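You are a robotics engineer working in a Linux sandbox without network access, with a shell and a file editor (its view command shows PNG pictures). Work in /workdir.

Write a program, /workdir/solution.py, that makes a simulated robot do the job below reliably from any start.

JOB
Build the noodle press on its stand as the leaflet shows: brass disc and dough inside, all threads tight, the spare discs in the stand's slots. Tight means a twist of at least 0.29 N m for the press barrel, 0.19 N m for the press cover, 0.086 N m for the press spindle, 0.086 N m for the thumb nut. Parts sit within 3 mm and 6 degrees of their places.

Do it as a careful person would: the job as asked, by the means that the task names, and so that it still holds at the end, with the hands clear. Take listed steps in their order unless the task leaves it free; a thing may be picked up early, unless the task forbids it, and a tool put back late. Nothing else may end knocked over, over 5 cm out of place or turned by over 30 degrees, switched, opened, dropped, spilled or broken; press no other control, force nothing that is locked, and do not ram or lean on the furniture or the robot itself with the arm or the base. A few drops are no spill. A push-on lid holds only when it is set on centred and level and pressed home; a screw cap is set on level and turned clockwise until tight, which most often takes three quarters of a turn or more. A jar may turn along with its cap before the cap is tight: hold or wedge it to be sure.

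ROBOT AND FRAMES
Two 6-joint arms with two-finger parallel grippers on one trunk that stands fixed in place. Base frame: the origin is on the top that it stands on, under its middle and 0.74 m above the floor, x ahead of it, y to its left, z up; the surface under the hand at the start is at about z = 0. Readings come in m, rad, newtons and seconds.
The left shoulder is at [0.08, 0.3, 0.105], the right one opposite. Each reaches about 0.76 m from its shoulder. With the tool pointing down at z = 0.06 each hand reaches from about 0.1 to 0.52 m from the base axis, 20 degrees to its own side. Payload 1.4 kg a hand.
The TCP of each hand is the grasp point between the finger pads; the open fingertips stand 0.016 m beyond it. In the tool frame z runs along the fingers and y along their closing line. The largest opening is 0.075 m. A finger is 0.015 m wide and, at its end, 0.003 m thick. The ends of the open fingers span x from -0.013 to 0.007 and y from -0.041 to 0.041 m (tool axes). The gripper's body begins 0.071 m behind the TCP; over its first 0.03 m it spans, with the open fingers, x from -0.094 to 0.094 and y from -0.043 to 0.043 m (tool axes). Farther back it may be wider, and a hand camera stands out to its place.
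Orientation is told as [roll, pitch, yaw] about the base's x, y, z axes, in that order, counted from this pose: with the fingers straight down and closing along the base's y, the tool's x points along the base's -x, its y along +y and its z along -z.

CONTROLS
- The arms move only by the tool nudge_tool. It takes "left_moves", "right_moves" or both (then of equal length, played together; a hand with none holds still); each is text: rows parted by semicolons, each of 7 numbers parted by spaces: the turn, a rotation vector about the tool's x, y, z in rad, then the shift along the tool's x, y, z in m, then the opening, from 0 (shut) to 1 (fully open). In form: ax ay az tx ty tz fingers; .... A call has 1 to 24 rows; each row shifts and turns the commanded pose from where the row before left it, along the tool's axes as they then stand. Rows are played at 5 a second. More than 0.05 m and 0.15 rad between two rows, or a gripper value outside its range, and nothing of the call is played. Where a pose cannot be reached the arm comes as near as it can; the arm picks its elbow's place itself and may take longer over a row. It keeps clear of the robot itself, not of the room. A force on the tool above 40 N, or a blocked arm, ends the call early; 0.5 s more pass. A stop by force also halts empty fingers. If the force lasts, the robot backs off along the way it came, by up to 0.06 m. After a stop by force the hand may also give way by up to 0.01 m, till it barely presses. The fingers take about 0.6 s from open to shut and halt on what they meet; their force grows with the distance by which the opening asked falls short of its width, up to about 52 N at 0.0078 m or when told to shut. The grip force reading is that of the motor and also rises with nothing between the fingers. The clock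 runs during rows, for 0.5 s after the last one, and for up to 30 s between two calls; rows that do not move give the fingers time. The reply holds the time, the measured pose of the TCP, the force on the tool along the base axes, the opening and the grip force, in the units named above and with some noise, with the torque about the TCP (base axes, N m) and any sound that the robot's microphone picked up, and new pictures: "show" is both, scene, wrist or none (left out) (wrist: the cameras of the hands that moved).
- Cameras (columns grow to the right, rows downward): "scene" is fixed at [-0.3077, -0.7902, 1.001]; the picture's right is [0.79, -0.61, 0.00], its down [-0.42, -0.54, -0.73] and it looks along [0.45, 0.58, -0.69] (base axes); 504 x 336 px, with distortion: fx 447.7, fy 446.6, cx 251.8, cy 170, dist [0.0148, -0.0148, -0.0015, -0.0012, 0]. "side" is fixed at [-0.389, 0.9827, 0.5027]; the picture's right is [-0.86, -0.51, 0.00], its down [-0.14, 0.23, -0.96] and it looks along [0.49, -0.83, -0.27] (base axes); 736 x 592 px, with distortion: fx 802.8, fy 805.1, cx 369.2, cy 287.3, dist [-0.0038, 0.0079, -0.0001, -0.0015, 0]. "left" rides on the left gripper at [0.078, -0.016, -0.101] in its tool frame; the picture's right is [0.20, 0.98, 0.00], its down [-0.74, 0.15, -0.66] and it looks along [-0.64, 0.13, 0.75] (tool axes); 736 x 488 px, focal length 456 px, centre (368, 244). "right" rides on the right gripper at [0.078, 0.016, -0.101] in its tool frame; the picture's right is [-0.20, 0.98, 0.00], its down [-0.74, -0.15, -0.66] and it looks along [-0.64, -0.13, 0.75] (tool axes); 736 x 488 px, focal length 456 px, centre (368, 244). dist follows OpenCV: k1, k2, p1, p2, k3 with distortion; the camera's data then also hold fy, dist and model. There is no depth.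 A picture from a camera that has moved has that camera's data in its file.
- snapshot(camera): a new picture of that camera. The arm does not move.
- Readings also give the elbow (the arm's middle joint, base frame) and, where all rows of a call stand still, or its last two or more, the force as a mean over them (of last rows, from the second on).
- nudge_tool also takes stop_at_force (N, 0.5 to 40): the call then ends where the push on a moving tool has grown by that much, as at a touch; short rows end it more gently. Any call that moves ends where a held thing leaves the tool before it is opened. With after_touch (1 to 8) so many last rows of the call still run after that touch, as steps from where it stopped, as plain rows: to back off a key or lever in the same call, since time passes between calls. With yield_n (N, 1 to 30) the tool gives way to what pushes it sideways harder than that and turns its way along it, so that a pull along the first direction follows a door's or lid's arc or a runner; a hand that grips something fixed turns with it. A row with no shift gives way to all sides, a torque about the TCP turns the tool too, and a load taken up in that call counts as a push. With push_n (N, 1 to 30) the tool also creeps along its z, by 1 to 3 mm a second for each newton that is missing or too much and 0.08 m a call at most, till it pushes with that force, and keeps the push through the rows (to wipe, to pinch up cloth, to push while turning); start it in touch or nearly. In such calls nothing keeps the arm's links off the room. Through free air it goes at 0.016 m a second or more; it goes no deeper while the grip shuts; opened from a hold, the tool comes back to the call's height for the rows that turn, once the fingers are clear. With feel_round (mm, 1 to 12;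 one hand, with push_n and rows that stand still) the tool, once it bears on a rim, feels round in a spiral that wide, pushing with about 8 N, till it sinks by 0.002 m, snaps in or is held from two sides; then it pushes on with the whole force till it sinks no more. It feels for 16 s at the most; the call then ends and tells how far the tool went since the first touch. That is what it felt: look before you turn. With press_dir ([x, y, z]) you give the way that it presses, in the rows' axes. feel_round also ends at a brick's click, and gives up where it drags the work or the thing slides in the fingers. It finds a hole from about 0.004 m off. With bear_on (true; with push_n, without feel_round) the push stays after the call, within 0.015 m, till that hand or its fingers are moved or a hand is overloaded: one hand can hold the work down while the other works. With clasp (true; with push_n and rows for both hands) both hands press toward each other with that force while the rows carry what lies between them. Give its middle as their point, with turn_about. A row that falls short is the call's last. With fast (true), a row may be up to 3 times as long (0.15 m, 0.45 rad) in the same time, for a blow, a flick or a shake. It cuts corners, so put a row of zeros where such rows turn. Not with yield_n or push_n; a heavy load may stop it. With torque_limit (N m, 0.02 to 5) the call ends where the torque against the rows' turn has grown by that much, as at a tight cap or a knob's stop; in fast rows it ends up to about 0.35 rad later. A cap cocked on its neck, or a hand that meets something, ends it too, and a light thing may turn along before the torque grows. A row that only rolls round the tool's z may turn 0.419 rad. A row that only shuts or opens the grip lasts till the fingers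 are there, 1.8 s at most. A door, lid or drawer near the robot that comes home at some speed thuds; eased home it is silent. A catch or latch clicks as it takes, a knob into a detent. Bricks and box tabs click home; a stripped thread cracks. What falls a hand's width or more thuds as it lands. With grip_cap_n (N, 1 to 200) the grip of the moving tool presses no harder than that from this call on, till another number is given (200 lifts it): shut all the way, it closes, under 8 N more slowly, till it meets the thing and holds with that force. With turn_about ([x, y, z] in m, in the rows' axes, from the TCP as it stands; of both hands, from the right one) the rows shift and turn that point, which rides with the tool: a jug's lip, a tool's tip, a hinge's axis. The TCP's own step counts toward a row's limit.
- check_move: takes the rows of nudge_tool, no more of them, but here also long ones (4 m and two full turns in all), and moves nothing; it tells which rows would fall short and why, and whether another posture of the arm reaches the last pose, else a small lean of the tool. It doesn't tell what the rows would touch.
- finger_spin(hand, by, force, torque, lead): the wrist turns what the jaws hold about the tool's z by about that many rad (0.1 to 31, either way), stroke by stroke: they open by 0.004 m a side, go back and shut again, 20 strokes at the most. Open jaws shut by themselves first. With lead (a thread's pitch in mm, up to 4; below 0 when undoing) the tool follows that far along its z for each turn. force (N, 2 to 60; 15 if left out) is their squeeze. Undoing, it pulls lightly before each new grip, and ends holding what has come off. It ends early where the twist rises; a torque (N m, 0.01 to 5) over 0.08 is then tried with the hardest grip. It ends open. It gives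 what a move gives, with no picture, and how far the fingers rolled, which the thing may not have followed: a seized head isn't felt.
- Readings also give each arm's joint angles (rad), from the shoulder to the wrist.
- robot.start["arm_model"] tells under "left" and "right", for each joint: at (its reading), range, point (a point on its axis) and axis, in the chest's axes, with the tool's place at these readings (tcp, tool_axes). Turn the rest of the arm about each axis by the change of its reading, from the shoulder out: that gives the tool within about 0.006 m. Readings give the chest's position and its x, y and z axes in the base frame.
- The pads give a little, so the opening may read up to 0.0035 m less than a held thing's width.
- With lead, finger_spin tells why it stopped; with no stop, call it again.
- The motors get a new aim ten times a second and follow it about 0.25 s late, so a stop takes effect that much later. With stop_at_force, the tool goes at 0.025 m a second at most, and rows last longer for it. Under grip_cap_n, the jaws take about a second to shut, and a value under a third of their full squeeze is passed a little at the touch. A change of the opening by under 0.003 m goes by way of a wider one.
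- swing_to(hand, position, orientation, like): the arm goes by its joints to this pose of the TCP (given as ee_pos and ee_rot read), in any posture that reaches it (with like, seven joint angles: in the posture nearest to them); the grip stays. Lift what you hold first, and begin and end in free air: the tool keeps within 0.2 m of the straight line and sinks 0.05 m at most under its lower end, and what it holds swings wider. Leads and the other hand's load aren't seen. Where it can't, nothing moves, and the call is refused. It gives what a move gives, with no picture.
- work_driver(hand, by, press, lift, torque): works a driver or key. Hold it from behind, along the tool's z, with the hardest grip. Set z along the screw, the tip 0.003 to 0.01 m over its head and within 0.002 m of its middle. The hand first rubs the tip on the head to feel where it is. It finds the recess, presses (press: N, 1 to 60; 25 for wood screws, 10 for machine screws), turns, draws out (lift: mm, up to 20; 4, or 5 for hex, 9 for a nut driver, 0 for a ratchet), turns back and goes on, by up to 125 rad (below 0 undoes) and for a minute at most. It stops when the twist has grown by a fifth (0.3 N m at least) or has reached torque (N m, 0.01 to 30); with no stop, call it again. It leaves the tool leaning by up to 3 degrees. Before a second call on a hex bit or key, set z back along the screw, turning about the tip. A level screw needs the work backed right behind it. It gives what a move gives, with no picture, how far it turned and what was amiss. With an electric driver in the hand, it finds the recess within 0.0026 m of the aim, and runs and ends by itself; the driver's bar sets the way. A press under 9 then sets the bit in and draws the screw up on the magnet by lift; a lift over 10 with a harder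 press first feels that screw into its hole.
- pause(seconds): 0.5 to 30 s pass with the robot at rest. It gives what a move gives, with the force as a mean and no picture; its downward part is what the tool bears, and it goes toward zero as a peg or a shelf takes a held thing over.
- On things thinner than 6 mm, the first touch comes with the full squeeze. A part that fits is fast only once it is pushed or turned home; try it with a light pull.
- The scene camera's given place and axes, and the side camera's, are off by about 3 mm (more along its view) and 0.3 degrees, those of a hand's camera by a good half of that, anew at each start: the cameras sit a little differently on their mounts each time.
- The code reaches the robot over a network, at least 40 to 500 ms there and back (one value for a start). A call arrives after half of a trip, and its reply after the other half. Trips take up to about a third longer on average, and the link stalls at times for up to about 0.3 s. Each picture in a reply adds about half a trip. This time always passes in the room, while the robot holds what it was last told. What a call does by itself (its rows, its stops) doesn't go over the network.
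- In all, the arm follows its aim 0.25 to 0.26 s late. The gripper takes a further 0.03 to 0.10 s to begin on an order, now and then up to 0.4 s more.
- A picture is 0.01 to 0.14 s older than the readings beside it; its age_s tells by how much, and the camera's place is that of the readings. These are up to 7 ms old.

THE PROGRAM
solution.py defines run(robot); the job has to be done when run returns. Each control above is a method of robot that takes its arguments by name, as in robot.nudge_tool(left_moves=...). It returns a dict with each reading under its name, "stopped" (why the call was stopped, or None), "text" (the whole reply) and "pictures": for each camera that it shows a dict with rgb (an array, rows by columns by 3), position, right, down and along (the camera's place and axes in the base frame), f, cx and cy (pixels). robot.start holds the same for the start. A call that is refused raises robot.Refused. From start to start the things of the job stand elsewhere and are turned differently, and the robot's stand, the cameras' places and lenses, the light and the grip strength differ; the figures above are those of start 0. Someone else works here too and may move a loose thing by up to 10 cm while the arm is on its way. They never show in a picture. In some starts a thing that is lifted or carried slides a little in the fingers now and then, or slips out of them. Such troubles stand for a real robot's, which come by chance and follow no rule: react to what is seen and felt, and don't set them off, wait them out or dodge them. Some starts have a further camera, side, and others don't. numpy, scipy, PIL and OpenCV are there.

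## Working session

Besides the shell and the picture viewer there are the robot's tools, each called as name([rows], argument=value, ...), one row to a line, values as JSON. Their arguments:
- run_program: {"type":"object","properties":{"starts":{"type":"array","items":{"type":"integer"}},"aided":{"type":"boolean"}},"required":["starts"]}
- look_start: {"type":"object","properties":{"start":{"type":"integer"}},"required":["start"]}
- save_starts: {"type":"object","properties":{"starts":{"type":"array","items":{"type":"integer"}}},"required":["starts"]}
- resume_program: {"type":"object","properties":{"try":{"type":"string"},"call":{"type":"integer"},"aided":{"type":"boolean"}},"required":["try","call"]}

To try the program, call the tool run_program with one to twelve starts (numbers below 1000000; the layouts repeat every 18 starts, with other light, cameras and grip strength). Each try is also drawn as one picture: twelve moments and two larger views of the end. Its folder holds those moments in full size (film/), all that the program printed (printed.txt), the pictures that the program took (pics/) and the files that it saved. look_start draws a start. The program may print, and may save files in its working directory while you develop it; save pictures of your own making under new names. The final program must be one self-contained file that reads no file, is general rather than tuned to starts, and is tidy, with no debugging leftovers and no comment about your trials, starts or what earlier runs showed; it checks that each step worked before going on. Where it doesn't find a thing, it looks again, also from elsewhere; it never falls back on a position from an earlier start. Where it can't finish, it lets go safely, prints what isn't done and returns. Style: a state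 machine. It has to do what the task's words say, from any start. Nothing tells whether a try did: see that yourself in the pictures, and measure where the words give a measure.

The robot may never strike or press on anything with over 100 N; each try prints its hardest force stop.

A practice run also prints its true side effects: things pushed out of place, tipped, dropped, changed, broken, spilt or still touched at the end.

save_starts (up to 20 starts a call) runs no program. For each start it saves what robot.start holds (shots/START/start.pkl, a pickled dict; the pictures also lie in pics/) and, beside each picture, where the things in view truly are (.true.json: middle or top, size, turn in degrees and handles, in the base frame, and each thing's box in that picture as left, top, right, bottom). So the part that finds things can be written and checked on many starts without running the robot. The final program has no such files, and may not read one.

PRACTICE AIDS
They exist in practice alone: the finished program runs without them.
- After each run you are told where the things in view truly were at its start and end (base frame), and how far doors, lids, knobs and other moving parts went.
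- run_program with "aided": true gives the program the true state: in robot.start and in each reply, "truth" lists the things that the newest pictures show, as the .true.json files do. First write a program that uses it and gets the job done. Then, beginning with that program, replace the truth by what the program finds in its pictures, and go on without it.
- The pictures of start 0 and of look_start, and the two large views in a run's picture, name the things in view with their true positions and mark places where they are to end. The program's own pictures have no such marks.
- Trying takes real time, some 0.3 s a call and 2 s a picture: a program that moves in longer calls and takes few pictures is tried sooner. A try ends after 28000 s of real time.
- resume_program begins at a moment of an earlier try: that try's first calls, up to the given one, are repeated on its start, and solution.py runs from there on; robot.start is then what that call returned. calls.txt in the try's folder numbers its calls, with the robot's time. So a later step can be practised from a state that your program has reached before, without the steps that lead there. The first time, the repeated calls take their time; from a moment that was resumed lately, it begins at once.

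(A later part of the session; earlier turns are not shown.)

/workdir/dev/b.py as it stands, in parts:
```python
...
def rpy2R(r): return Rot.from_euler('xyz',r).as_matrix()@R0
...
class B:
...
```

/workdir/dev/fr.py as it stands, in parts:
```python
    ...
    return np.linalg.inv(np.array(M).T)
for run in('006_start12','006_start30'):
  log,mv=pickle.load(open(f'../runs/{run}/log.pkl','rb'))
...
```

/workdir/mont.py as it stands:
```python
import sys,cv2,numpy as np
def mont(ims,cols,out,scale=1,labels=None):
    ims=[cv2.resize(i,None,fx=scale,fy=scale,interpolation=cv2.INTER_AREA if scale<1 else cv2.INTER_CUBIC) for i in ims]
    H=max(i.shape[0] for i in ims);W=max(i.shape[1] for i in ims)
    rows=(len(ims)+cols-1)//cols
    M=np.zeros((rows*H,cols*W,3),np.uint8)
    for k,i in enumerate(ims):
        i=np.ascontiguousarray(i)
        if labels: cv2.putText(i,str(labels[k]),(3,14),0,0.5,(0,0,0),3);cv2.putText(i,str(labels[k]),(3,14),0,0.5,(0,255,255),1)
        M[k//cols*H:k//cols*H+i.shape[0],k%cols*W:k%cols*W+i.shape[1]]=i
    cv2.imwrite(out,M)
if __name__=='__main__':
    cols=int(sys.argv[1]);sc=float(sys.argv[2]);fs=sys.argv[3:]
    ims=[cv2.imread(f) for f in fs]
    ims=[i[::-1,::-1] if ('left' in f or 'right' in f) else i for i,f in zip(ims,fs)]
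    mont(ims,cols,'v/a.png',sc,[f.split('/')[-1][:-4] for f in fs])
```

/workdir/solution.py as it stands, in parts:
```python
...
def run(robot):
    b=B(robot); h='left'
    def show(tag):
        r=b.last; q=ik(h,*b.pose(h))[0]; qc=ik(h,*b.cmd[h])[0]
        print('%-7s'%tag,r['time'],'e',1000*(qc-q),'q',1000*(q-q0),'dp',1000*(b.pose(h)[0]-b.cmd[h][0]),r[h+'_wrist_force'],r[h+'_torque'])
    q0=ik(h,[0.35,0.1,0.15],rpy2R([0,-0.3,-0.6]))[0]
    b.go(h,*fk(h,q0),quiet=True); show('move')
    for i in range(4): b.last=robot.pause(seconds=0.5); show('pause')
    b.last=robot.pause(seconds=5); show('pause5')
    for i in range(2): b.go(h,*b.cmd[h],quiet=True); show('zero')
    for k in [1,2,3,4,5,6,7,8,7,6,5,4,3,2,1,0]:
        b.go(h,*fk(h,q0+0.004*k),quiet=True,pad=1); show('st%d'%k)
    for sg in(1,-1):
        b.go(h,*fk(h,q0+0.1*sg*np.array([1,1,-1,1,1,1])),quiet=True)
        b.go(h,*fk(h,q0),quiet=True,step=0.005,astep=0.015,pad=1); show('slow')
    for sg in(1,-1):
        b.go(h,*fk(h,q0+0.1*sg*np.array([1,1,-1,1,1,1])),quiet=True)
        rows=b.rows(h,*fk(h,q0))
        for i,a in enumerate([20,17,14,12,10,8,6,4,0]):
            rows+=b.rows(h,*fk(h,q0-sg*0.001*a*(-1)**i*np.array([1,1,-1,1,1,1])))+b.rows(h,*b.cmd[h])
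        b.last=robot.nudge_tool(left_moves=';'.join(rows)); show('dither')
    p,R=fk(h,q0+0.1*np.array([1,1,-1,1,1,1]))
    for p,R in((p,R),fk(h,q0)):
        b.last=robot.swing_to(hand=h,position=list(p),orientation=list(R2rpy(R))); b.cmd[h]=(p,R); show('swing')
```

View /workdir/v/a.png

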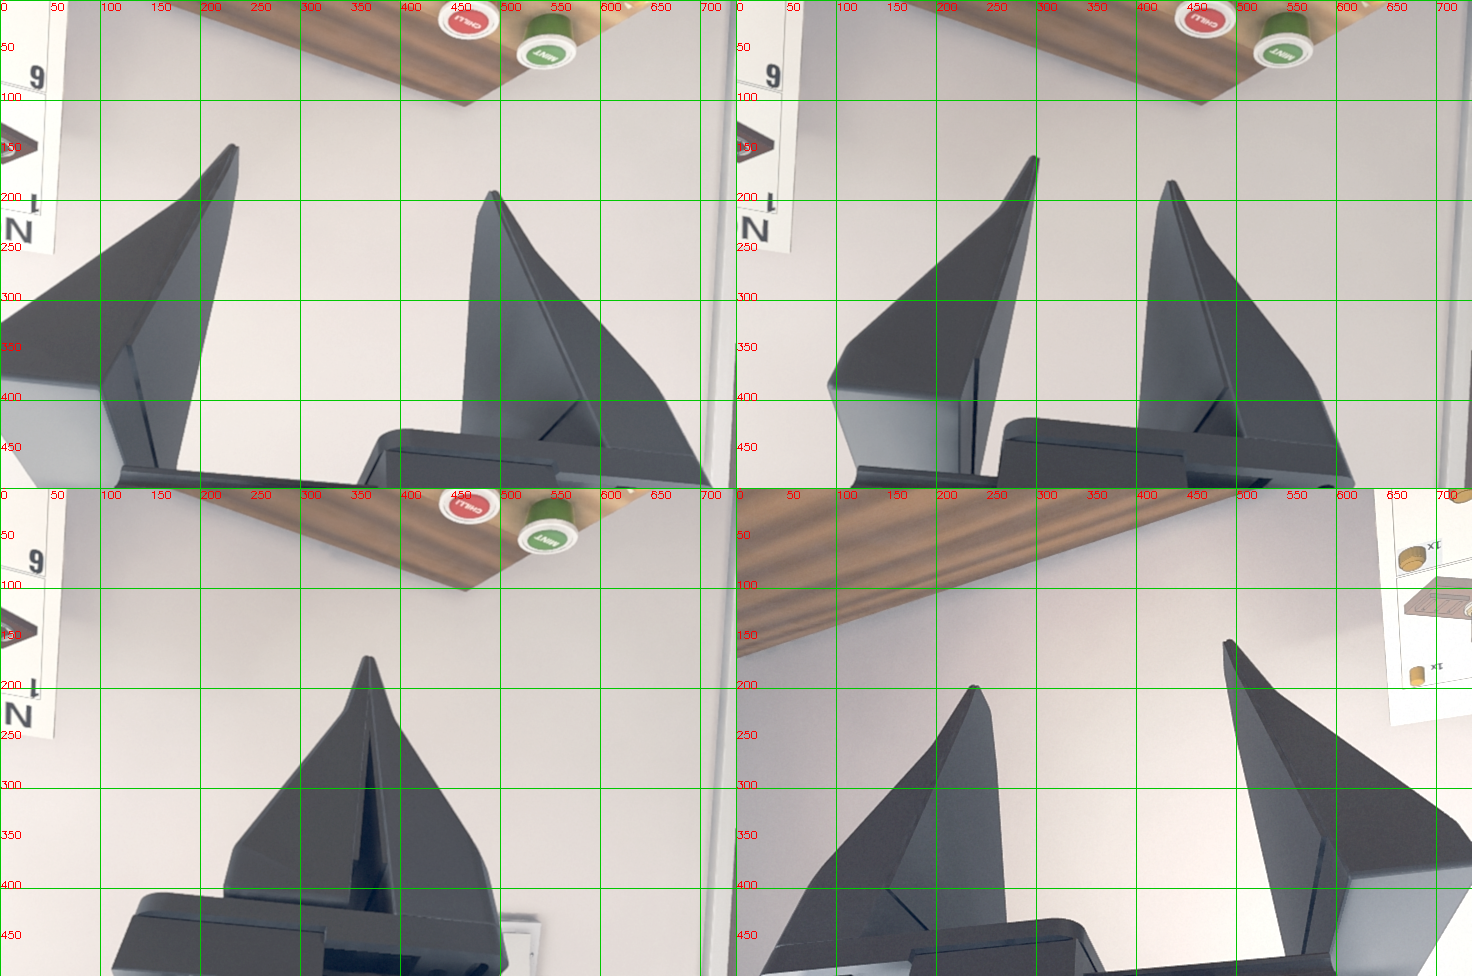

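```bash
cd /workdir; mkdir -p src; cat > src/10_geom.py <<'E'
import cv2
import numpy as np
from scipy.spatial.transform import Rotation

MM = 0.001
DEG = np.pi / 180
X, Y, Z = np.eye(3)
SIDE = {"left": 1, "right": -1}


# ---------------------------------------------------------------------------------------------
# Poses (4 x 4 matrices) and twists (a shift and a turn about a pivot)
# ---------------------------------------------------------------------------------------------

def unit(v):
    return v / np.maximum(np.linalg.norm(v, axis=-1, keepdims=True), 1e-12)


def rot(vector):
    return cv2.Rodrigues(np.array(vector, float))[0]


def rotvec(matrix):
    return Rotation.from_matrix(matrix[:3, :3]).as_rotvec()


def pose(position=(0, 0, 0), rotation=np.eye(3)):
    result = np.eye(4)
    result[:3, :3], result[:3, 3] = rotation, position
    return result


def inv(t):
    return pose(-t[:3, :3].T @ t[:3, 3], t[:3, :3].T)


def apply(t, points):
    return np.asarray(points) @ t[:3, :3].T + t[:3, 3]


def shifted(t, shift):
    return pose(shift) @ t


def turn_about(pivot, vector):
    r = rot(vector)
    return pose(pivot - r @ pivot, r)


def twisted(t, twist, pivot):
    return pose(twist[:3]) @ turn_about(pivot, twist[3:]) @ t


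def twist_between(a, b, pivot=None):
    pivot = a[:3, 3] if pivot is None else pivot
    step = b @ inv(a)
    return np.r_[apply(step, pivot) - pivot, rotvec(step)]


def turn_onto(a, b):
    """The shortest turn that takes direction a to direction b."""
    axis = np.cross(a, b)
    return unit(axis) * np.arctan2(np.linalg.norm(axis), a @ b)


def wrap(angle, period=2 * np.pi):
    return (angle + period / 2) % period - period / 2


def heading(v):
    return np.arctan2(v[1], v[0])


E
cat > src/20_shapes.py <<'E'
# ---------------------------------------------------------------------------------------------
# Shapes: everything is a stack of upright prisms, given in millimetres
# ---------------------------------------------------------------------------------------------

def circle(diameter, x=0, y=0, corners=40):
    angles = np.arange(corners) * 2 * np.pi / corners
    return (np.c_[np.cos(angles), np.sin(angles)] * diameter / 2 + [x, y]) * MM


def hexagon(flats, x=0, y=0):
    return circle(flats / np.cos(30 * DEG), x, y, 6)


def rectangle(length, width, x=0, y=0):
    return (np.array([[1, 1], [-1, 1], [-1, -1], [1, -1]]) * [length / 2, width / 2] + [x, y]) * MM


def side_normals(outline):
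    along = unit(np.roll(outline, -1, 0) - outline)
    return np.c_[along[:, 1], -along[:, 0]]


def span_inside(outline, grow, points, rays):
    """Where along each ray it enters and leaves a convex outline."""
    normals = side_normals(outline)
    room = (normals * outline).sum(1) + grow - points[:, :2] @ normals.T
    speed = rays[:, :2] @ normals.T + 1e-12
    cut = room / speed
    return np.where(speed < 0, cut, -np.inf).max(1), np.where(speed > 0, cut, np.inf).min(1)


class Prism:
    """A convex outline with convex holes, drawn out between two heights."""

    def __init__(self, outline, low, high, holes=(), bevel=0.0, spacing=2.0, rims=(True, True)):
        self.outline, self.holes = outline, holes
        self.low, self.high, self.bevel = low * MM, high * MM, bevel * MM
        self.spacing, self.rims = spacing * MM, rims

    def edges(self):
        """Rows of point, tangent, the two face normals, bevel and sharpness along all edges."""
        rows = []

        def add(a, b, face, other, bevel, sharp):
            count = max(1, round(np.linalg.norm(b - a) / self.spacing))
            for part in (np.arange(count) + 0.5) / count:
                rows.append([*(a + part * (b - a)), *unit(b - a), *face, *other, bevel, sharp])

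        for outline, way in [(self.outline, 1)] + [(hole, -1) for hole in self.holes]:
            faces = np.c_[way * side_normals(outline), np.zeros(len(outline))]
            bevel = self.bevel if way > 0 else 0
            for i, (a, b) in enumerate(zip(outline, np.roll(outline, -1, 0))):
                for z, face, drawn in zip((self.low, self.high), (-Z, Z), self.rims):
                    if drawn:
                        add(np.r_[a, z], np.r_[b, z], face, faces[i], bevel, True)
                if way > 0:
                    sharp = len(outline) < 12
                    add(np.r_[a, self.low + bevel], np.r_[a, self.high - bevel],
                        faces[i - 1], faces[i], bevel * sharp, sharp)
        return np.array(rows)

    def hides(self, points, eye):
        slack = 0.3 * self.bevel + 0.25 * MM
        rays = eye - points
        heights = np.array([[self.low + slack], [self.high - slack]])
        cuts = (heights - points[:, 2]) / (rays[:, 2] + 1e-12)
        enter, leave = span_inside(self.outline, -slack, points, rays)
        enter = np.maximum(np.maximum(enter, cuts.min(0)), 0)
        leave = np.minimum(np.minimum(leave, cuts.max(0)), 1)
        hidden = enter < leave
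        for hole in self.holes:
            first, last = span_inside(hole, slack, points, rays)
            hidden &= (first > enter) | (last < leave)
        return hidden

    def distance(self, points):
        """About how far the points lie outside of it, holes aside."""
        normals = side_normals(self.outline)
        beside = (points[:, :2] @ normals.T - (normals * self.outline).sum(1)).max(1)
        over = np.maximum(self.low - points[:, 2], points[:, 2] - self.high)
        return np.where((beside > 0) & (over > 0), np.hypot(beside, over), np.maximum(beside, over))


class Shape:
    def __init__(self, *prisms):
        self.prisms = prisms
        self.rows = np.vstack([prism.edges() for prism in prisms])

    def hides(self, points, eye):
        return np.any([prism.hides(points, eye) for prism in self.prisms], 0)

    def distance(self, points):
        return np.min([prism.distance(points) for prism in self.prisms], 0)

    def contour(self, eye):
        """Points and tangents of the edges that an eye sees, all in the shape's own frame."""
        rays = eye - self.rows[:, :3]
        one, two = (rays * self.rows[:, 6:9]).sum(1) > 0, (rays * self.rows[:, 9:12]).sum(1) > 0
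        shown = (one != two) | (one & (self.rows[:, 13] > 0))
        rows, rays, border = self.rows[shown], rays[shown], (one != two)[shown]
        outward = unit(rows[:, 6:9] + rows[:, 9:12])
        grazing = unit(np.cross(rows[:, 3:6], rays))
        grazing *= np.sign((grazing * outward).sum(1))[:, None]
        bulge = np.where(border[:, None], grazing, outward) - np.sqrt(2) * outward
        points = rows[:, :3] + rows[:, 12:13] * bulge
        seen = ~self.hides(points, eye)
        return points[seen], rows[seen, 3:6]


class Wires:
    """Edges that are always in sight."""

    def __init__(self, lines):
        points, tangents = [], []
        for a, b in lines:
            count = int(np.linalg.norm(b - a) / MM) + 2
            points += [a + (b - a) * (i + 0.5) / count for i in range(count)]
            tangents += [unit(b - a)] * count
        self.points, self.tangents = np.array(points), np.array(tangents)

    def contour(self, eye):
        return self.points, self.tangents


E
cat > src/30_vision.py <<'E'
# ---------------------------------------------------------------------------------------------
# Vision: shapes are fitted to the edges in pictures
# ---------------------------------------------------------------------------------------------

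def camera_pose(picture):
    axes = np.c_[picture["right"], picture["down"], picture["along"]]
    return pose(picture["position"], Rotation.from_matrix(axes).as_matrix())


class View:
    """One picture with its camera's pose and a mask of the pixels that show the room."""

    def __init__(self, picture):
        self.focal = np.array([picture["f"], picture.get("fy", picture["f"])])
        self.centre = np.array([picture["cx"], picture["cy"]]) - 0.5
        self.rgb = np.ascontiguousarray(picture["rgb"], np.uint8)
        if "dist" in picture:
            matrix = np.eye(3)
            matrix[[0, 1], [0, 1]], matrix[:2, 2] = self.focal, self.centre
            self.rgb = cv2.undistort(self.rgb, matrix, np.array(picture["dist"], float))
        lab = cv2.cvtColor(self.rgb.astype(np.float32) / 255, cv2.COLOR_RGB2Lab)
        self.lab = cv2.GaussianBlur(lab, (0, 0), 0.6)
        self.camera = camera_pose(picture)
        self.free = np.zeros(self.rgb.shape[:2], np.uint8)
        self.free[3:-3, 3:-3] = 1
        self.edge_maps = {}

    @property
    def eye(self):
        return self.camera[:3, 3]

    def project(self, points):
        local = (points - self.eye) @ self.camera[:3, :3]
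        return local[..., :2] / np.maximum(local[..., 2:], 1e-4) * self.focal + self.centre

    def rays(self, pixels):
        flat = (pixels - self.centre) / self.focal
        return np.concatenate([flat, np.ones_like(flat[..., :1])], -1) @ self.camera[:3, :3].T

    def index(self, pixels):
        rows, columns = self.free.shape
        return (np.clip(pixels[..., 1] + 0.5, 0, rows - 1).astype(int),
                np.clip(pixels[..., 0] + 0.5, 0, columns - 1).astype(int))

    def sees(self, points, others=()):
        seen = self.free[self.index(self.project(points))] > 0
        for shape, place in others:
            back = inv(place)
            seen[seen] = ~shape.hides(apply(back, points[seen]), apply(back, self.eye))
        return seen

    def contour(self, shape, place):
        """The shape's edge points that face the camera, with their normals in the picture."""
        points, tangents = shape.contour(apply(inv(place), self.eye))
        points, tangents = apply(place, points), tangents @ place[:3, :3].T
        along = unit(self.project(points + 1e-4 * tangents) - self.project(points))
        return points, np.c_[-along[:, 1], along[:, 0]]

    def edges_near(self, pixels, normals, reach):
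        """Offsets along each normal at which the picture has an edge, and how clear each is."""
        steps = np.arange(-reach - 4, reach + 5)
        tangents = np.c_[normals[:, 1], -normals[:, 0]]
        profile = 0
        for side in (-2, -1, 0, 1, 2):
            grid = (pixels + side * tangents)[:, None] + steps[:, None] * normals[:, None]
            profile += cv2.remap(self.lab, grid.astype(np.float32), None, cv2.INTER_LINEAR,
                                 borderMode=cv2.BORDER_REPLICATE) / 5
        slope = np.linalg.norm(profile[:, 2:] - profile[:, :-2], axis=2) / 2
        before, middle, after = slope[:, 2:-4], slope[:, 3:-3], slope[:, 4:-2]
        rise = np.maximum(middle - np.minimum(slope[:, :-6], slope[:, 6:]), 0)
        peak = (middle >= before) & (middle > after)
        fine = (after - before) / np.maximum(2 * (2 * middle - before - after), 1e-6)
        offsets = steps[4:-4] + np.clip(fine, -0.5, 0.5)
        free = self.free[self.index(pixels[:, None] + offsets[..., None] * normals[:, None])]
        return offsets, peak * free * clearness(rise)

    def edge_map(self, slack):
        """For eight directions: how clear an edge lies within slack pixels of each pixel."""
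        if slack not in self.edge_maps:
            dx, dy = (cv2.Sobel(self.lab, -1, *order, scale=1 / 8) for order in ((1, 0), (0, 1)))
            xx, xy, yy = (cv2.GaussianBlur(cv2.transform(a * b, np.ones((1, 3))), (0, 0), 0.7)
                          for a, b in ((dx, dx), (dx, dy), (dy, dy)))
            strength = np.sqrt(np.hypot(xx - yy, 2 * xy))
            clear = clearness(np.maximum(strength - 0.8 * cv2.blur(strength, (9, 9)), 0) * 1.5)
            angle = np.arctan2(2 * xy, xx - yy)
            disc = cv2.getStructuringElement(cv2.MORPH_ELLIPSE, (2 * slack + 1,) * 2)
            maps = []
            for k in range(8):
                match = np.clip(2 * np.cos(angle - np.float32(k * np.pi / 4)) - 0.8, 0, 1)
                grown = cv2.dilate((255 * clear * match).astype(np.uint8), disc)
                maps.append(cv2.GaussianBlur(grown, (0, 0), 0.5 * slack))
            self.edge_maps[slack] = np.array(maps)
        return self.edge_maps[slack]


def clearness(rise):
    return rise ** 2 / (rise ** 2 + 1.5 * rise + 1.5)


def direction_bin(normals):
    return np.round(np.arctan2(normals[:, 1], normals[:, 0]) * 8 / np.pi).astype(int) % 8


def rate_moves(views, shape, place, moves, slack):
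    """For each small move of a shape: the share of its edges that the pictures bear out."""
    hits, counts, whole = np.zeros(len(moves)), np.zeros(len(moves)), 0
    for view in views:
        points, normals = view.contour(shape, place)
        stride = max(1, len(points) // 200)
        points, bins = points[::stride], direction_bin(normals[::stride])
        whole = max(whole, len(points))
        for first in range(0, len(moves), 2000):
            some = slice(first, first + 2000)
            moved = points @ moves[some, :3, :3].transpose(0, 2, 1) + moves[some, None, :3, 3]
            rows, columns = view.index(view.project(moved))
            free = view.free[rows, columns]
            hits[some] += (view.edge_map(slack)[bins, rows, columns] * free).sum(1) / 255
            counts[some] += free.sum(1)
    return hits / (counts + 0.25 * whole)


class Fit:
    """Fits a shape's pose to pictures, starting from a guess with a known covariance.

    place is the result, information what the pictures tell of it (for twists about the pivot),
    score the share of its edges that were found, and count how many were looked for.
    """

    def __init__(self, views, shape, guess, covariance, reaches=(6, 3), others=(), pivot=None,
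                 start=None):
        self.pivot = guess[:3, 3] if pivot is None else pivot
        self.place = guess if start is None else start
        self.information, self.score, self.count = np.zeros((6, 6)), 0.0, 0
        prior = np.linalg.inv(covariance)
        for reach in reaches:
            found = [self.sample(view, shape, reach, others) for view in views]
            found = [sample for sample in found if sample]
            if not found:
                self.score, self.count = 0.0, 0
                return
            slopes, offsets, weights = (np.vstack(column) for column in zip(*found))
            gone, step = twist_between(guess, self.place, self.pivot), np.zeros(6)
            for spread in np.geomspace(reach / 2, max(0.7, reach / 5), 8):
                misses = offsets - (slopes @ step)[:, None]
                likely = weights * np.exp(-0.5 * (misses / spread) ** 2)
                share = likely / (likely.sum(1, keepdims=True) + 0.25) / (1.5 * spread) ** 2
                self.information = (slopes.T * share.sum(1)) @ slopes
                pull = slopes.T @ (share * offsets).sum(1) - prior @ gone
                step = np.linalg.solve(self.information + prior, pull)
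            self.place = twisted(self.place, step, self.pivot)
            self.score, self.count = likely.max(1).mean(), len(slopes)

    def sample(self, view, shape, reach, others):
        points, normals = view.contour(shape, self.place)
        seen = view.sees(points, others)
        if not seen.any():
            return None
        points, normals = points[seen], normals[seen]
        pixels = view.project(points)
        push = np.stack([((view.project(points + 1e-5 * axis) - pixels) * normals).sum(1) / 1e-5
                         for axis in (X, Y, Z)], 1)
        slopes = np.c_[push, np.cross(points - self.pivot, push)]
        return (slopes, *view.edges_near(pixels, normals, reach))


def spread(shift_mm, turn_deg, axes=np.eye(3)):
    """The covariance of a twist with these deviations along and about the given axes."""
    both = np.kron(np.eye(2), axes[:3, :3])
    deviations = np.r_[np.ones(3) * shift_mm * MM, np.ones(3) * turn_deg * DEG]
    return both @ np.diag(deviations ** 2) @ both.T


E
cat > dev/lib.py <<'E'
import glob,os,pickle,sys
sys.path.insert(0,'/workdir')
for _f in sorted(glob.glob('/workdir/src/[0-9]*.py')):
    exec(compile(open(_f).read(),_f,'exec'))
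from mont import mont
np.set_printoptions(precision=2,suppress=True,linewidth=170)
def draw(view,items,scale=1,others=(),im=None,crop=None):
    if im is None: im=cv2.resize(view.rgb[:,:,::-1].copy(),None,fx=scale,fy=scale,interpolation=cv2.INTER_CUBIC)
    cols=[(0,255,0),(255,0,255),(255,255,0),(0,0,255),(255,0,0)]
    for k,(sh,pl) in enumerate(items):
        p,n=view.contour(sh,pl); p=p[view.sees(p,others)]
        for u in (view.project(p)+0.5)*scale-0.5: cv2.circle(im,(int(round(u[0])),int(round(u[1]))),0 if scale<1.5 else 1,cols[k%5],-1)
    if crop is not None:
        c=((view.project(np.array(crop[0]))+0.5)*scale).astype(int); w,h=int(crop[1]*scale),int(crop[2]*scale)
        im=cv2.getRectSubPix(im,(w|1,h|1),(float(c[0]),float(c[1])))
    return np.ascontiguousarray(im[::-1,::-1])
E
cat > dev/g1.py <<'E'
from lib import *
import b
log,_=pickle.load(open('/workdir/runs/006_start12/log.pkl','rb'))
for h in('left','right'):
    Ms=[]
    for l in log:
        if l['hand']!=h: continue
        T=pose(l['read'][h+'_ee_pos'],b.rpy2R(l['read'][h+'_ee_rot'])); Ms.append(inv(T)@camera_pose(l['pic']))
    M=np.median(Ms,0); print(np.array2string(M,precision=5)); 
    if h=='left': ML=M
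v=View(log[0]['pic']); v.camera=ML
def tri(s,obs):
    A=[];B=[]
    for g,uv in obs:
        d=unit(v.rays(np.array(uv,float))); P=np.eye(3)-np.outer(d,d); A.append(P);B.append(P@(v.eye-[0,s*g/2000,0]))
    return np.linalg.lstsq(np.vstack(A),np.hstack(B))[0]*1000
print('tip',tri(-1,[(75,(233,144)),(38,(297,156)),(0,(367,168))]),tri(1,[(75,(494,190)),(38,(436,180)),(0,(372,169))]))
print('knee',tri(-1,[(75,(182,197)),(38,(263,209)),(0,(343,222))]),tri(1,[(75,(538,252)),(38,(471,242)),(0,(394,231))]))
print('bulge',tri(-1,[(38,(111,344)),(0,(233,360))]),'corner',tri(-1,[(38,(91,384)),(0,(223,400))]),'inner',tri(-1,[(75,(100,385)),(38,(224,400))]))
def ony(s,g,uv,y=0):
    d=v.rays(np.array(uv,float)); e=v.eye-[0,s*g/2000,0]; return (e+d*(s*y/1000-e[1])/d[1])*1000
print([ony(1,75,u) for u in[(494,190),(488,192),(477,211),(470,300),(462,430),(512,235),(580,398)]])
print('rail',tri(1,[(75,(400,428)),(38,(290,417)),(0,(160,404))]))
E
cd dev; python3 g1.py
```

```text
[[ 0.20503 -0.7386  -0.64211  0.07737]
 [ 0.97876  0.15454  0.13488 -0.01557]
 [-0.0002  -0.65619  0.75459 -0.09988]
 [ 0.       0.       0.       1.     ]]
[[-0.20095 -0.73936 -0.64265  0.07765]
 [ 0.9796  -0.15238 -0.13108  0.01555]
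 [-0.00089 -0.65582  0.75491 -0.10128]
 [ 0.       0.       0.       1.     ]]
tip [ 9.82 -1.82 12.11] [ 8.92  0.28 14.01]
knee [  9.38  -7.37 -13.66] [ 10.34   5.29 -14.45]
bulge [ 10.93 -24.11 -55.99] corner [ 10.89 -24.05 -63.09] inner [  8.65  -5.18 -61.85]
[array([ 9.24,  0.  , 13.76]), array([ 6.19, -0.  , 17.04]), array([-2.49, -0.  , 18.59]), array([-20.17,   0.  ,  -4.38]), array([-41.98,   0.  , -35.55]), array([ 9.77,  0.  , -7.87]), array([ 11.65,   0.  , -56.  ])]
rail [  8.71 -33.04 -63.7 ]
```

```bash
cd /workdir/dev; cat > g2.py <<'E'
from lib import *
import b
from scipy.optimize import least_squares
sets=[]
for s in range(18):
    d=pickle.load(open(f'/workdir/shots/{s}/start.pkl','rb'))
    for h in('left','right'):
        T=pose(d[h+'_ee_pos'],b.rpy2R(d[h+'_ee_rot'])); M=inv(T)@camera_pose(d['pictures'][h])
        sets.append((h,M,[(d[h+'_grip_width'],View(d['pictures'][h]))]))
for h in('left','right'):
    A=np.array([np.r_[1000*s[1][:3,3],rotvec(s[1])/DEG] for s in sets if s[0]==h]); print(A.mean(0),A.std(0))
ims=[]
for h,M,((g,v),) in sets[:12]:
    if h!='left':continue
    im=(255*(v.rgb[:,:,::-1]/255.)**0.6).astype(np.uint8)
    ims.append(np.hstack([im[130:220,195:255],im[175:265,465:525]]))
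log,_=pickle.load(open('/workdir/runs/006_start12/log.pkl','rb'))
im=(255*(log[0]['pic']['rgb'][:,:,::-1]/255.)**0.6).astype(np.uint8); ims[1]=np.hstack([im[130:220,195:255],im[175:265,465:525]])
im=(255*(log[4]['pic']['rgb'][:,:,::-1]/255.)**0.6).astype(np.uint8); ims[2]=im[160:250,310:430]
mont(ims[:3],3,'../v/a.png',4)
E
python3 g2.py
```

```text
[ 77.71 -16.03 -99.86 -34.35 -27.96  74.66] [0.85 0.93 0.15 0.07 0.08 0.06]
[  77.68   16.22 -101.35  -29.49  -36.25   96.8 ] [0.7  0.62 0.12 0.07 0.07 0.05]
```

View /workdir/v/a.png

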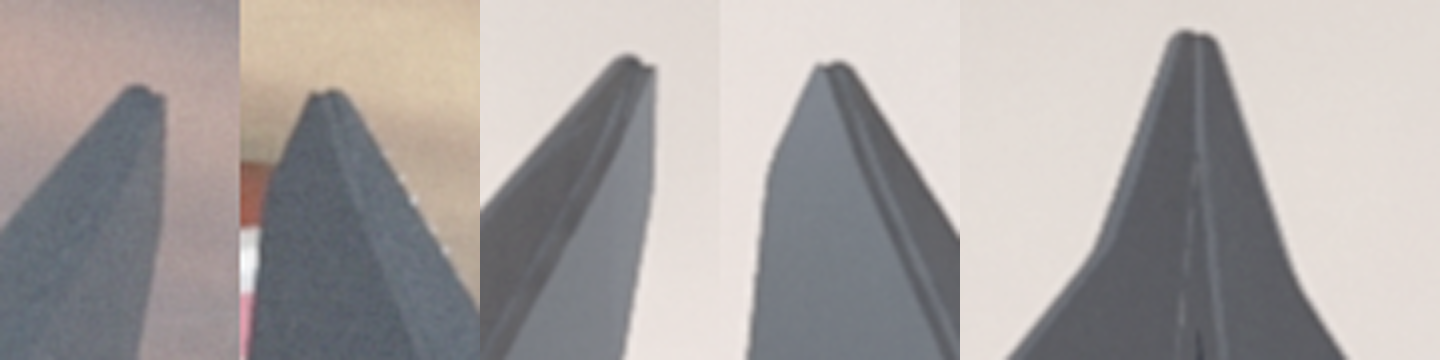

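```bash
cd /workdir/dev; cat > g3.py <<'E'
from lib import *
import b
from scipy.optimize import least_squares
sets=[]
for s in range(18):
    d=pickle.load(open(f'/workdir/shots/{s}/start.pkl','rb'))
    for h in('left','right'):
        T=pose(d[h+'_ee_pos'],b.rpy2R(d[h+'_ee_rot'])); M=inv(T)@camera_pose(d['pictures'][h])
        sets.append([h,M,[(d[h+'_grip_width'],View(d['pictures'][h]))],M])
for run in('006_start12','006_start30'):
    log,_=pickle.load(open(f'/workdir/runs/{run}/log.pkl','rb'))
    for h in('left','right'):
        L=[l for l in log if l['hand']==h and l['tag']=='fing'];l=L[0]
        M=inv(pose(l['read'][h+'_ee_pos'],b.rpy2R(l['read'][h+'_ee_rot'])))@camera_pose(l['pic'])
        sets.append([h,M,[(l['read'][h+'_grip_width'],View(l['pic'])) for l in L],M])
# near finger (camera side) and far finger: outer B,C,D ; inner E,F,G
V=np.array([[[7,2,14],[7,6.3,-14],[8,23,-56],[4,0,17],[-4,0,18],[-40,0,-28]]]*2,float)
def lines(V,h,g):
    out=[]
    for k,s in enumerate((-SIDE[h],SIDE[h])):
        P=(V[k]*MM+[0,g/2,0])*[1,s,1]
        out+=[(P[0],P[1]),(P[1],P[2])]+([(P[3],P[4]),(P[4],P[5])] if g>0.05 else [])
    return out
ts=np.linspace(0.15,0.85,12)
def pts(V,h,g): return np.array([a+(b_-a)*t for a,b_ in lines(V,h,g) for t in ts]),np.array([unit(b_-a) for a,b_ in lines(V,h,g) for t in ts])
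for S in sets:
    h,M,vs,_=S; g,v=vs[0]; v.camera=M; W=Wires(lines(V,h,g))
    mv=np.array([pose(M[:3,:3]@[a*MM,c*MM,0]) for a in np.arange(-5,5.1,.5) for c in np.arange(-5,5.1,.5)])
    st=mv[rate_moves([v],W,np.eye(4),mv,3).argmax()]
    f=Fit([v],W,np.eye(4),spread(2,0.2),(6,4),pivot=M[:3,3],start=st); S[3]=inv(f.place)@M
V0=V.copy()
for it,reach in enumerate((5,4,3,2,2,2)):
    n=36+6*len(sets);H=np.zeros((n,n));gr=np.zeros(n);rs=[]
    for i,S in enumerate(sets):
        h,M,vs,C=S
        for g,v in vs:
            v.camera=C;p,t=pts(V,h,g);u=v.project(p);a=unit(v.project(p+1e-4*t)-u);nn=np.c_[-a[:,1],a[:,0]]
            o,w=v.edges_near(u,nn,reach);k=w.argmax(1);r=o[np.arange(len(o)),k];w=w.max(1)/(1+(r/(reach/4))**2);rs+=list(r[w>0.1])
            J=np.zeros((len(p),n))
            for j in range(36):
                d=np.zeros(36);d[j]=.01;J[:,j]=((v.project(pts(V+d.reshape(V.shape),h,g)[0])-u)*nn).sum(1)/.01
            for j in range(6):
                d=np.zeros(6);d[j]=1e-5;v.camera=twisted(C,d,C[:3,3]);J[:,36+6*i+j]=((v.project(p)-u)*nn).sum(1)/1e-5
            H+=(J.T*w)@J*4;gr+=J.T@(w*r)*4
        sl=slice(36+6*i,42+6*i);P=np.linalg.inv(spread(1.5,0.3));H[sl,sl]+=P;gr[sl]-=P@twist_between(M,C,C[:3,3])
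    pv=np.ones((2,6,3))/9.;pv[:,3:,1]=10;pv=pv.ravel();H[:36,:36]+=np.diag(pv);gr[:36]-=pv*(V-V0).ravel()
    x=np.linalg.solve(H,gr);V=V+x[:36].reshape(V.shape)
    for i,S in enumerate(sets): S[3]=twisted(S[3],x[36+6*i:42+6*i],S[3][:3,3])
    print(np.std(rs),np.median(np.abs(rs)))
print(np.round(V,2).tolist())
for h in('left','right'):
    A=np.array([np.r_[1000*s[3][:3,3],twist_between(s[1],s[3])/[MM,MM,MM,DEG,DEG,DEG]] for s in sets if s[0]==h]); print(A[[0,1,2,3,12,18,19]],A.mean(0),A.std(0),sep='\n')
E
python3 g3.py
```

```text
1.2073071925105265 0.6302733868360519
0.6356581511721041 0.2184790074825287
0.48389886154437045 0.15344825387001038
0.37179731345087635 0.13352929055690765
0.361217545294692 0.12172916531562805
0.3454332250213069 0.11547505855560303
[[[7.04, 2.23, 14.04], [7.62, 6.79, -13.49], [8.01, 24.1, -55.55], [4.13, -0.04, 16.37], [-10.25, -0.11, 13.91], [-39.06, 1.07, -25.82]], [[5.73, 3.15, 14.09], [6.44, 6.98, -11.67], [8.58, 22.58, -56.13], [3.99, -0.0, 15.84], [-7.51, 0.2, 15.85], [-40.52, 0.58, -27.14]]]
[[  78.17  -14.63 -100.34    0.07    2.47   -0.28   -0.15    0.09   -0.17]
 [  75.89  -14.42 -101.2    -1.24    0.9    -1.43   -0.07    0.14    0.1 ]
 [  78.    -16.65  -99.8     1.2    -1.75   -0.13   -0.08   -0.24    0.15]
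 [  78.73  -17.34 -101.66    0.33   -1.94   -1.79   -0.02    0.17    0.2 ]
 [  76.03  -15.16  -99.95   -0.6     0.99    0.12   -0.26   -0.22    0.09]
 [  75.9   -15.02  -99.73   -1.73    1.3    -0.21   -0.05   -0.23    0.16]
 [  76.63  -16.42 -101.97   -2.32   -1.03   -1.24    0.12    0.1     0.27]]
[  77.6   -15.99 -100.71   -0.17    0.02   -0.82   -0.03    0.01    0.07]
[1.52 1.05 0.97 1.83 1.51 0.85 0.15 0.17 0.11]
[[  78.74   14.88  -99.84    0.34   -0.75    1.51   -0.09    0.05   -0.03]
 [  75.96   15.74  -98.29   -0.57   -0.5     3.09   -0.21    0.04    0.1 ]
 [  80.27   16.24 -102.44    3.57   -0.32   -0.99   -0.09    0.06   -0.06]
 [  74.86   17.13  -98.09   -2.75    0.27    3.08   -0.01   -0.18    0.08]
 [  78.07   17.09 -101.48    0.86    1.38   -0.28   -0.15   -0.02    0.05]
 [  77.99   17.03 -101.38    0.81    1.48   -0.44   -0.06    0.01    0.05]
 [  80.02   15.06 -102.36    2.34   -1.93   -0.6     0.09   -0.11   -0.09]]
[  77.94   16.08 -100.5     0.29   -0.15    0.84   -0.03    0.     -0.01]
[1.64 1.04 1.89 1.67 1.16 1.82 0.09 0.08 0.11]
```

```bash
cd /workdir; cat > src/35_fingers.py <<'E'
# The outline of the finger nearer to the hand's camera and of the farther one, shut, in the tool
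# frame: tip, knee and bulge of the back, then tip, corner and root of the pad.
FINGER_OUTLINES = MM * np.array([
    [[7.04, 2.23, 14.04], [7.62, 6.79, -13.49], [8.01, 24.1, -55.55],
     [4.13, -0.04, 16.37], [-10.25, -0.11, 13.91], [-39.06, 1.07, -25.82]],
    [[5.73, 3.15, 14.09], [6.44, 6.98, -11.67], [8.58, 22.58, -56.13],
     [3.99, 0.0, 15.84], [-7.51, 0.2, 15.85], [-40.52, 0.58, -27.14]]])
FINGER_PIECES = [MM * np.array(corners) for corners in (
    [[7, 0, 16], [7, 2.5, 16], [-8, 0, 16], [7.5, 7, -13], [7.5, 0, -13], [-30, 0, -13]],
    [[7.5, 7, -13], [7.5, 0, -13], [-30, 0, -13], [8.5, 24, -56], [8.5, 24, -64], [8.5, 1, -64],
     [-60, 1, -55], [-20, 24, -66]])]


def finger_points(points, way, opening):
    return (points + [0, opening / 2, 0]) * [1, way, 1]


def finger_wires(hand, opening):
    lines = []
    for outline, way in zip(FINGER_OUTLINES, (-SIDE[hand], SIDE[hand])):
        corners = finger_points(outline, way, opening)
        lines += [(corners[i], corners[i + 1]) for i in (0, 1, 3, 4)]
    return Wires(lines)


def mask_fingers(view, tool, opening):
    covered = np.zeros_like(view.free)
    for way in (1, -1):
        for piece in FINGER_PIECES:
            pixels = view.project(apply(tool, finger_points(piece, way, opening)))
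            cv2.fillConvexPoly(covered, cv2.convexHull(np.round(pixels).astype(np.int32)), 1)
    rail = view.project(apply(tool, [[0.007, -0.04, -0.06], [0.007, 0.04, -0.06]]))
    covered[int(rail[:, 1].min()):] = 1
    view.free[cv2.dilate(covered, np.ones((7, 7), np.uint8)) > 0] = 0


E
cat >> dev/lib.py <<'E'
import b as _b
def load(run,tags=None):
    log,_=pickle.load(open(f'/workdir/runs/{run}/log.pkl','rb')); mount={};out=[]
    for l in log:
        h=l['hand']
        if h not in SIDE: continue
        v=View(l['pic']); g=l['read'][h+'_grip_width']
        if h not in mount:
            Ms=[inv(pose(k['read'][h+'_ee_pos'],_b.rpy2R(k['read'][h+'_ee_rot'])))@camera_pose(k['pic']) for k in log if k['hand']==h]
            M=np.median(Ms,0);M[:3,:3]=Rotation.from_matrix(M[:3,:3]).as_matrix(); c=v.camera;v.camera=M; W=finger_wires(h,g)
            mv=np.array([pose(M[:3,:3]@[a*MM,c_*MM,0]) for a in np.arange(-6,6.1,.5) for c_ in np.arange(-6,6.1,.5)])
            f=Fit([v],W,np.eye(4),spread(2,0.2),(6,4,2),pivot=M[:3,3],start=mv[rate_moves([v],W,np.eye(4),mv,3).argmax()]); mount[h]=(M,inv(f.place)@M); v.camera=c
        if tags and l['tag'] not in tags: continue
        v.read=v.camera@inv(mount[h][0]); v.mount=mount[h][1]; v.camera=v.read@v.mount; v.hand=h; v.l=l; mask_fingers(v,v.read,g); out.append(v)
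    return out
E
cd dev; cat > g4.py <<'E'
from lib import *
import time
B=Shape(Prism(rectangle(260,600),0,12,bevel=1.5,spacing=10,rims=(False,True)),
 Prism(rectangle(110,205,40,-20),12,37,bevel=2,spacing=4),
 Prism(circle(46,10,165),20,22,spacing=4,rims=(False,True)))
P=pose([0.29,0,0])
res={}
for run in('006_start12','006_start30'):
  vs=load(run,('cal','small'))
  for v in vs:
    t=time.time()
    g=np.arange(-7,7.1,1)*DEG
    rv=np.array([[a,b,c] for a in g for b in g for c in g[1::2]])@v.camera[:3,:3].T
    R=Rotation.from_rotvec(rv).as_matrix(); mv=np.tile(np.eye(4),(len(R),1,1));mv[:,:3,:3]=R;mv[:,:3,3]=(v.eye+[0,0,0.08])-R@(v.eye+[0,0,0.08])
    sc=rate_moves([v],B,P,mv,6)
    f=max((Fit([v],B,P,spread(10,4),(14,8,4,2),pivot=v.eye,start=mv[k]@P) for k in np.argsort(-sc)[:3]),key=lambda f:f.score)
    c0=v.camera; v.camera=P@inv(f.place)@v.camera; v.edge_maps={}
    v.sc=f.score
    if len(res)==0 and vs.index(v)%10==0: print(v.hand,'%.2f %.2f %d %.2fs'%(sc.max(),f.score,f.count,time.time()-t),twist_between(v.read,v.camera@inv(v.mount))/[MM,MM,MM,DEG,DEG,DEG])
  print(np.sort([v.sc for v in vs])[::6])
  res[run]=[(v.camera,v.sc) for v in vs]
  if len(res)==1: mont([draw(v,[(B,P)]) for v in vs[::20]],3,'../v/a.png',0.7)
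pickle.dump(res,open('cams.pkl','wb'))
E
python3 g4.py
```

```text
left 0.50 0.58 262 0.12s [-0.77 10.33 -1.79  3.01  1.    2.32]
left 0.50 0.46 276 0.07s [-2.21 10.52 -5.57  2.57  0.38  2.  ]
left 0.49 0.46 221 0.07s [ 3.83 12.03 -5.1   3.34  0.53  1.89]
left 0.53 0.50 325 0.08s [ 2.41 12.59 -7.17  3.23 -0.03  2.03]
left 0.48 0.42 252 0.08s [ 5.27 10.22 -4.4   3.75 -0.43  2.34]
left 0.39 0.56 221 0.08s [ 1.67 11.23  0.14  3.74 -0.77  1.77]
right 0.54 0.61 258 0.07s [-3.07 -4.58 -0.94 -0.33 -0.65 -0.09]
right 0.54 0.60 289 0.07s [-3.57 -1.01 -1.63 -0.97 -0.75 -0.54]
right 0.53 0.52 327 0.09s [-3.42 -2.87 -1.85 -0.47 -0.53 -0.19]
right 0.55 0.55 344 0.09s [-3.86 -2.91  0.19 -1.09 -0.53 -0.56]
right 0.53 0.61 242 0.09s [-2.87 -1.38 -3.57 -0.6  -1.32  0.07]
right 0.48 0.52 301 0.10s [-4.66 -2.6   1.09 -0.71 -0.26 -0.09]
[0.36 0.4  0.42 0.43 0.45 0.46 0.47 0.48 0.49 0.5  0.51 0.51 0.52 0.54 0.55 0.56 0.57 0.58 0.59 0.63]
[0.3  0.4  0.41 0.43 0.43 0.45 0.46 0.47 0.47 0.48 0.49 0.5  0.51 0.52 0.53 0.54 0.55 0.57 0.58 0.61]
```

```bash
cd /workdir/dev; cat > g5.py <<'E'
from lib import *
cams=pickle.load(open('cams.pkl','rb'))
vs=load('006_start12',('cal','small'))
for v,(c,s) in zip(vs,cams['006_start12']): v.camera=c
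def ortho(x0,x1,y0,y1,z,k=4):
    xs=np.arange(x1,x0,-1/k);ys=np.arange(y1,y0,-1/k)
    P=np.stack([*np.meshgrid(xs,ys,indexing='ij'),np.full((len(xs),len(ys)),z)],-1)*MM+[0.29,0,0]
    acc=0;n=0
    for v in vs[::2]:
        u=v.project(P).astype(np.float32); m=cv2.remap(v.free,u,None,cv2.INTER_NEAREST)[...,None].astype(np.float32)/np.linalg.norm(v.eye-P.mean((0,1)))**4
        acc=acc+cv2.remap(v.rgb,u,None,cv2.INTER_CUBIC)*m;n=n+m
    im=np.ascontiguousarray((255*(acc/(n+1e-9)/255)**0.8).astype(np.uint8)[:,:,::-1])
    for x in range(x0,x1,10): cv2.putText(im,'-%d'%x if 0 else str(x),(8,(x1-x)*k+4),0,0.35,(255,0,0)); cv2.line(im,(0,(x1-x)*k),(6,(x1-x)*k),(255,0,0))
    for y in range(y0,y1,10): cv2.putText(im,str(y),((y1-y)*k-10,16),0,0.35,(255,0,0)); cv2.line(im,((y1-y)*k,0),((y1-y)*k,6),(255,0,0))
    for x in range(x0,x1,10):
        for y in range(y0,y1,10): cv2.circle(im,((y1-y)*k,(x1-x)*k),1,(0,255,0),-1)
    return im
a=np.hstack([ortho(-10,90,-20,80,43),ortho(-10,90,-130,-10,49),ortho(-95,5,-280,-230,30),ortho(-95,5,-280,-230,20)])
c=np.hstack([ortho(-130,-50,-60,60,24),ortho(40,120,-280,-230,40),ortho(-30,50,130,200,22)])
mont([a,c],1,'../v/a.png')
E
python3 g5.py
```

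```text
(no output)
```

View /workdir/v/a.png

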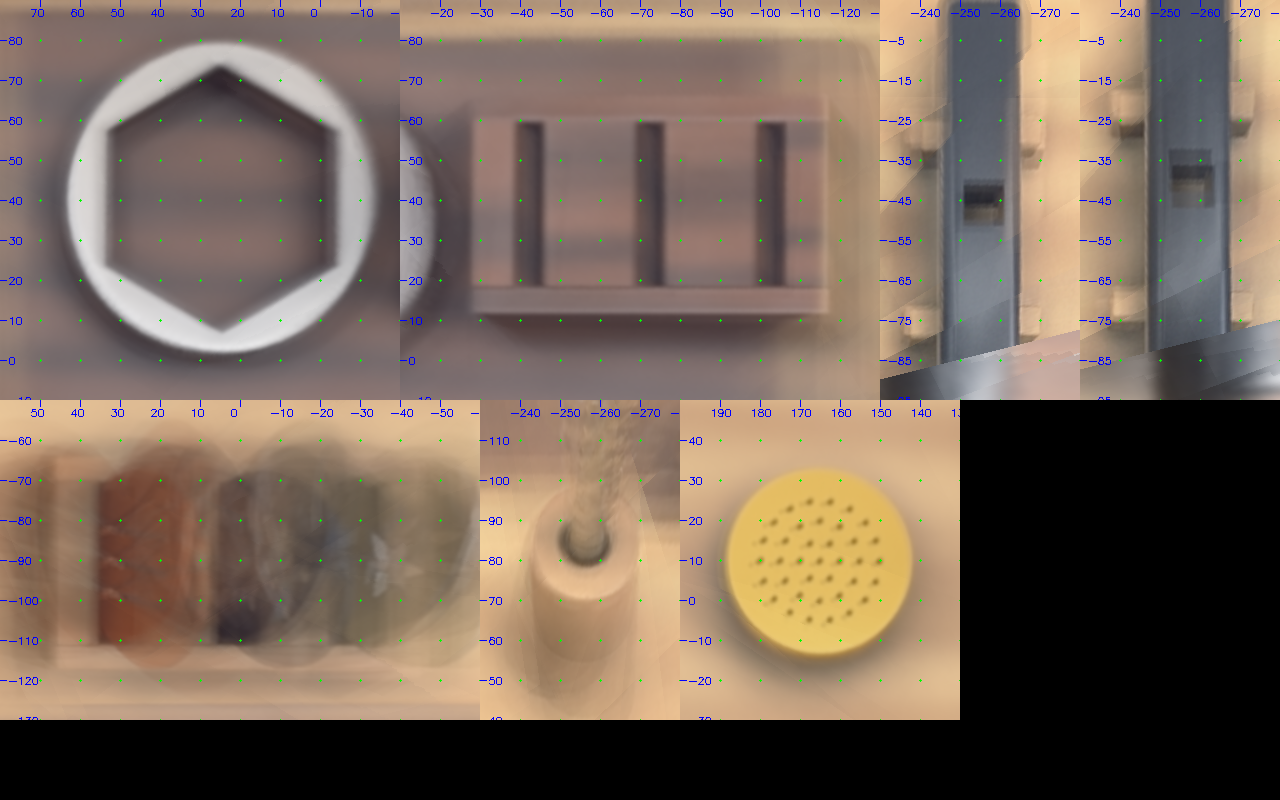

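```bash
cd /workdir/dev; cat > ba.py <<'E'
from lib import *
def ba(vs,build,par,free_cams=True,reaches=(4,3,2,2),prior=2.0,others=(),fixed=()):
    par=dict(par);keys=[k for k in par if k not in fixed];p0=np.array([par[k] for k in keys],float);n=len(keys)
    for reach in reaches:
        sh,pl=build(par); alt=[build({**par,k:par[k]+1e-5}) for k in keys]
        H=np.eye(n)/prior**2;g=-(np.array([par[k] for k in keys])-p0)/prior**2;back=[];rs=[]
        for v in vs:
            p,nn=v.contour(sh,pl);s=v.sees(p,others)
            if s.sum()<5: continue
            u=v.project(p[s]);nn=nn[s];o,w=v.edges_near(u,nn,reach);w=w/(1+(o/(reach/3))**2)**2;k=w.argmax(1);r=o[np.arange(len(o)),k];w=w.max(1);rs+=list(r[w>0.02])
            J=np.zeros((len(u),n))
            for j,(a,b_) in enumerate(alt):
                q=apply(b_,a.contour(apply(inv(b_),v.eye))[0])
                if len(q)==len(p): J[:,j]=((v.project(q[s])-u)*nn).sum(1)/1e-5
            J[abs(J)>50]=0
            H+=(J.T*w)@J;g+=J.T@(w*r)
            if free_cams:
                C=v.camera;K=np.zeros((len(u),6))
                for j in range(6):
                    v.camera=twisted(C,np.eye(6)[j]*1e-6,C[:3,3]);K[:,j]=((v.project(p[s])-u)*nn).sum(1)/1e-6
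                v.camera=C;D=np.linalg.inv((K.T*w)@K+np.linalg.inv(spread(2,0.5)));Bm=(J.T*w)@K;gc=K.T@(w*r)
                H-=Bm@D@Bm.T;g-=Bm@D@gc;back.append((v,D,Bm,gc))
        x=np.linalg.solve(H,g)
        for k,d in zip(keys,x): par[k]+=d
        for v,D,Bm,gc in back: v.camera=twisted(v.camera,D@(gc-Bm.T@x),v.eye.copy())
    sd=np.sqrt(np.diag(np.linalg.inv(H)))
    print('res %.2f n %d'%(np.median(np.abs(rs)),len(rs)),' '.join('%s=%.2f'%(k,par[k])+('(%.1f)'%s if s>0.15 else '') for k,s in zip(keys,sd)))
    return par
E
cat > g6.py <<'E'
from ba import *
cams=pickle.load(open('cams.pkl','rb'));vs=[]
for run in cams:
    a=load(run,('cal','small'))
    for v,(c,s) in zip(a,cams[run]): v.camera=c
    vs+=[v for v in a if v.l['tag']=='cal'][::2]
def build(p):
    globals().update({'_'+k:v for k,v in p.items()})
    return Shape(Prism(rectangle(_bl,_bw,_bx,_by),0,12,bevel=_bb,spacing=10,rims=(False,True)),
     Prism(rectangle(110,205,40,-20),12,_sh,bevel=_sb,spacing=4),
     Prism(circle(_so,_sx,_sy),_sh,_soh,[hexagon(_hex,_sx,_sy)],spacing=3,bevel=_sob),
     Prism(rectangle(_kl,_kw,_kx,_ky),_sh,_kh,[rectangle(_tl,_tw,_kx,_ky+i*_tp) for i in(-1,0,1)],spacing=3),
     Prism(rectangle(_rl,_rw,_rx,_ry),12,_rh,spacing=4),
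     Prism(circle(_hd,_hx,_hy),12,_hh,[circle(_hi,_hx,_hy)],spacing=4),
     Prism(circle(_dd,_dx,_dy),20,_dz,spacing=4,rims=(False,True))),pose([0.29,0,0])
par=dict(bl=260,bw=600,bx=0,by=0,bb=1.5,sh=37,sb=2,so=77,sx=40,sy=25,soh=43,sob=0.5,hex=58,kl=54,kw=88,kx=40,ky=-72,kh=49,tl=41,tw=7,tp=30,rl=54,rw=90,rx=-90,ry=0,rh=24,hd=28,hi=13,hx=85,hy=-255,hh=40,dd=46,dx=10,dy=165,dz=22)
par=ba(vs,build,par,reaches=(5,4,3,2,2,2,2))
mont([draw(v,[build(par)],2,crop=([0.3,0,0.03],380,280)) for v in vs[3:36:9]],2,'../v/a.png',1)
E
time python3 g6.py
```

```text
res 0.18 n 50856 bl=258.93(0.2) bw=597.17(0.3) bx=-0.60 by=-0.34 bb=4.45(0.3) sh=36.75 sb=4.71 so=76.16 sx=39.90 sy=24.89 soh=43.17 sob=0.18 hex=57.18 kl=53.54 kw=87.79 kx=39.67 ky=-71.92 kh=47.38 tl=40.80 tw=7.18 tp=29.91 rl=53.51 rw=90.00(2.0) rx=-89.81 ry=-0.28 rh=22.84 hd=27.88 hi=12.48 hx=84.09 hy=-253.96 hh=38.87 dd=46.63 dx=9.96 dy=164.42 dz=20.44
real	1m21.655s
user	1m41.314s
sys	0m1.342s
```

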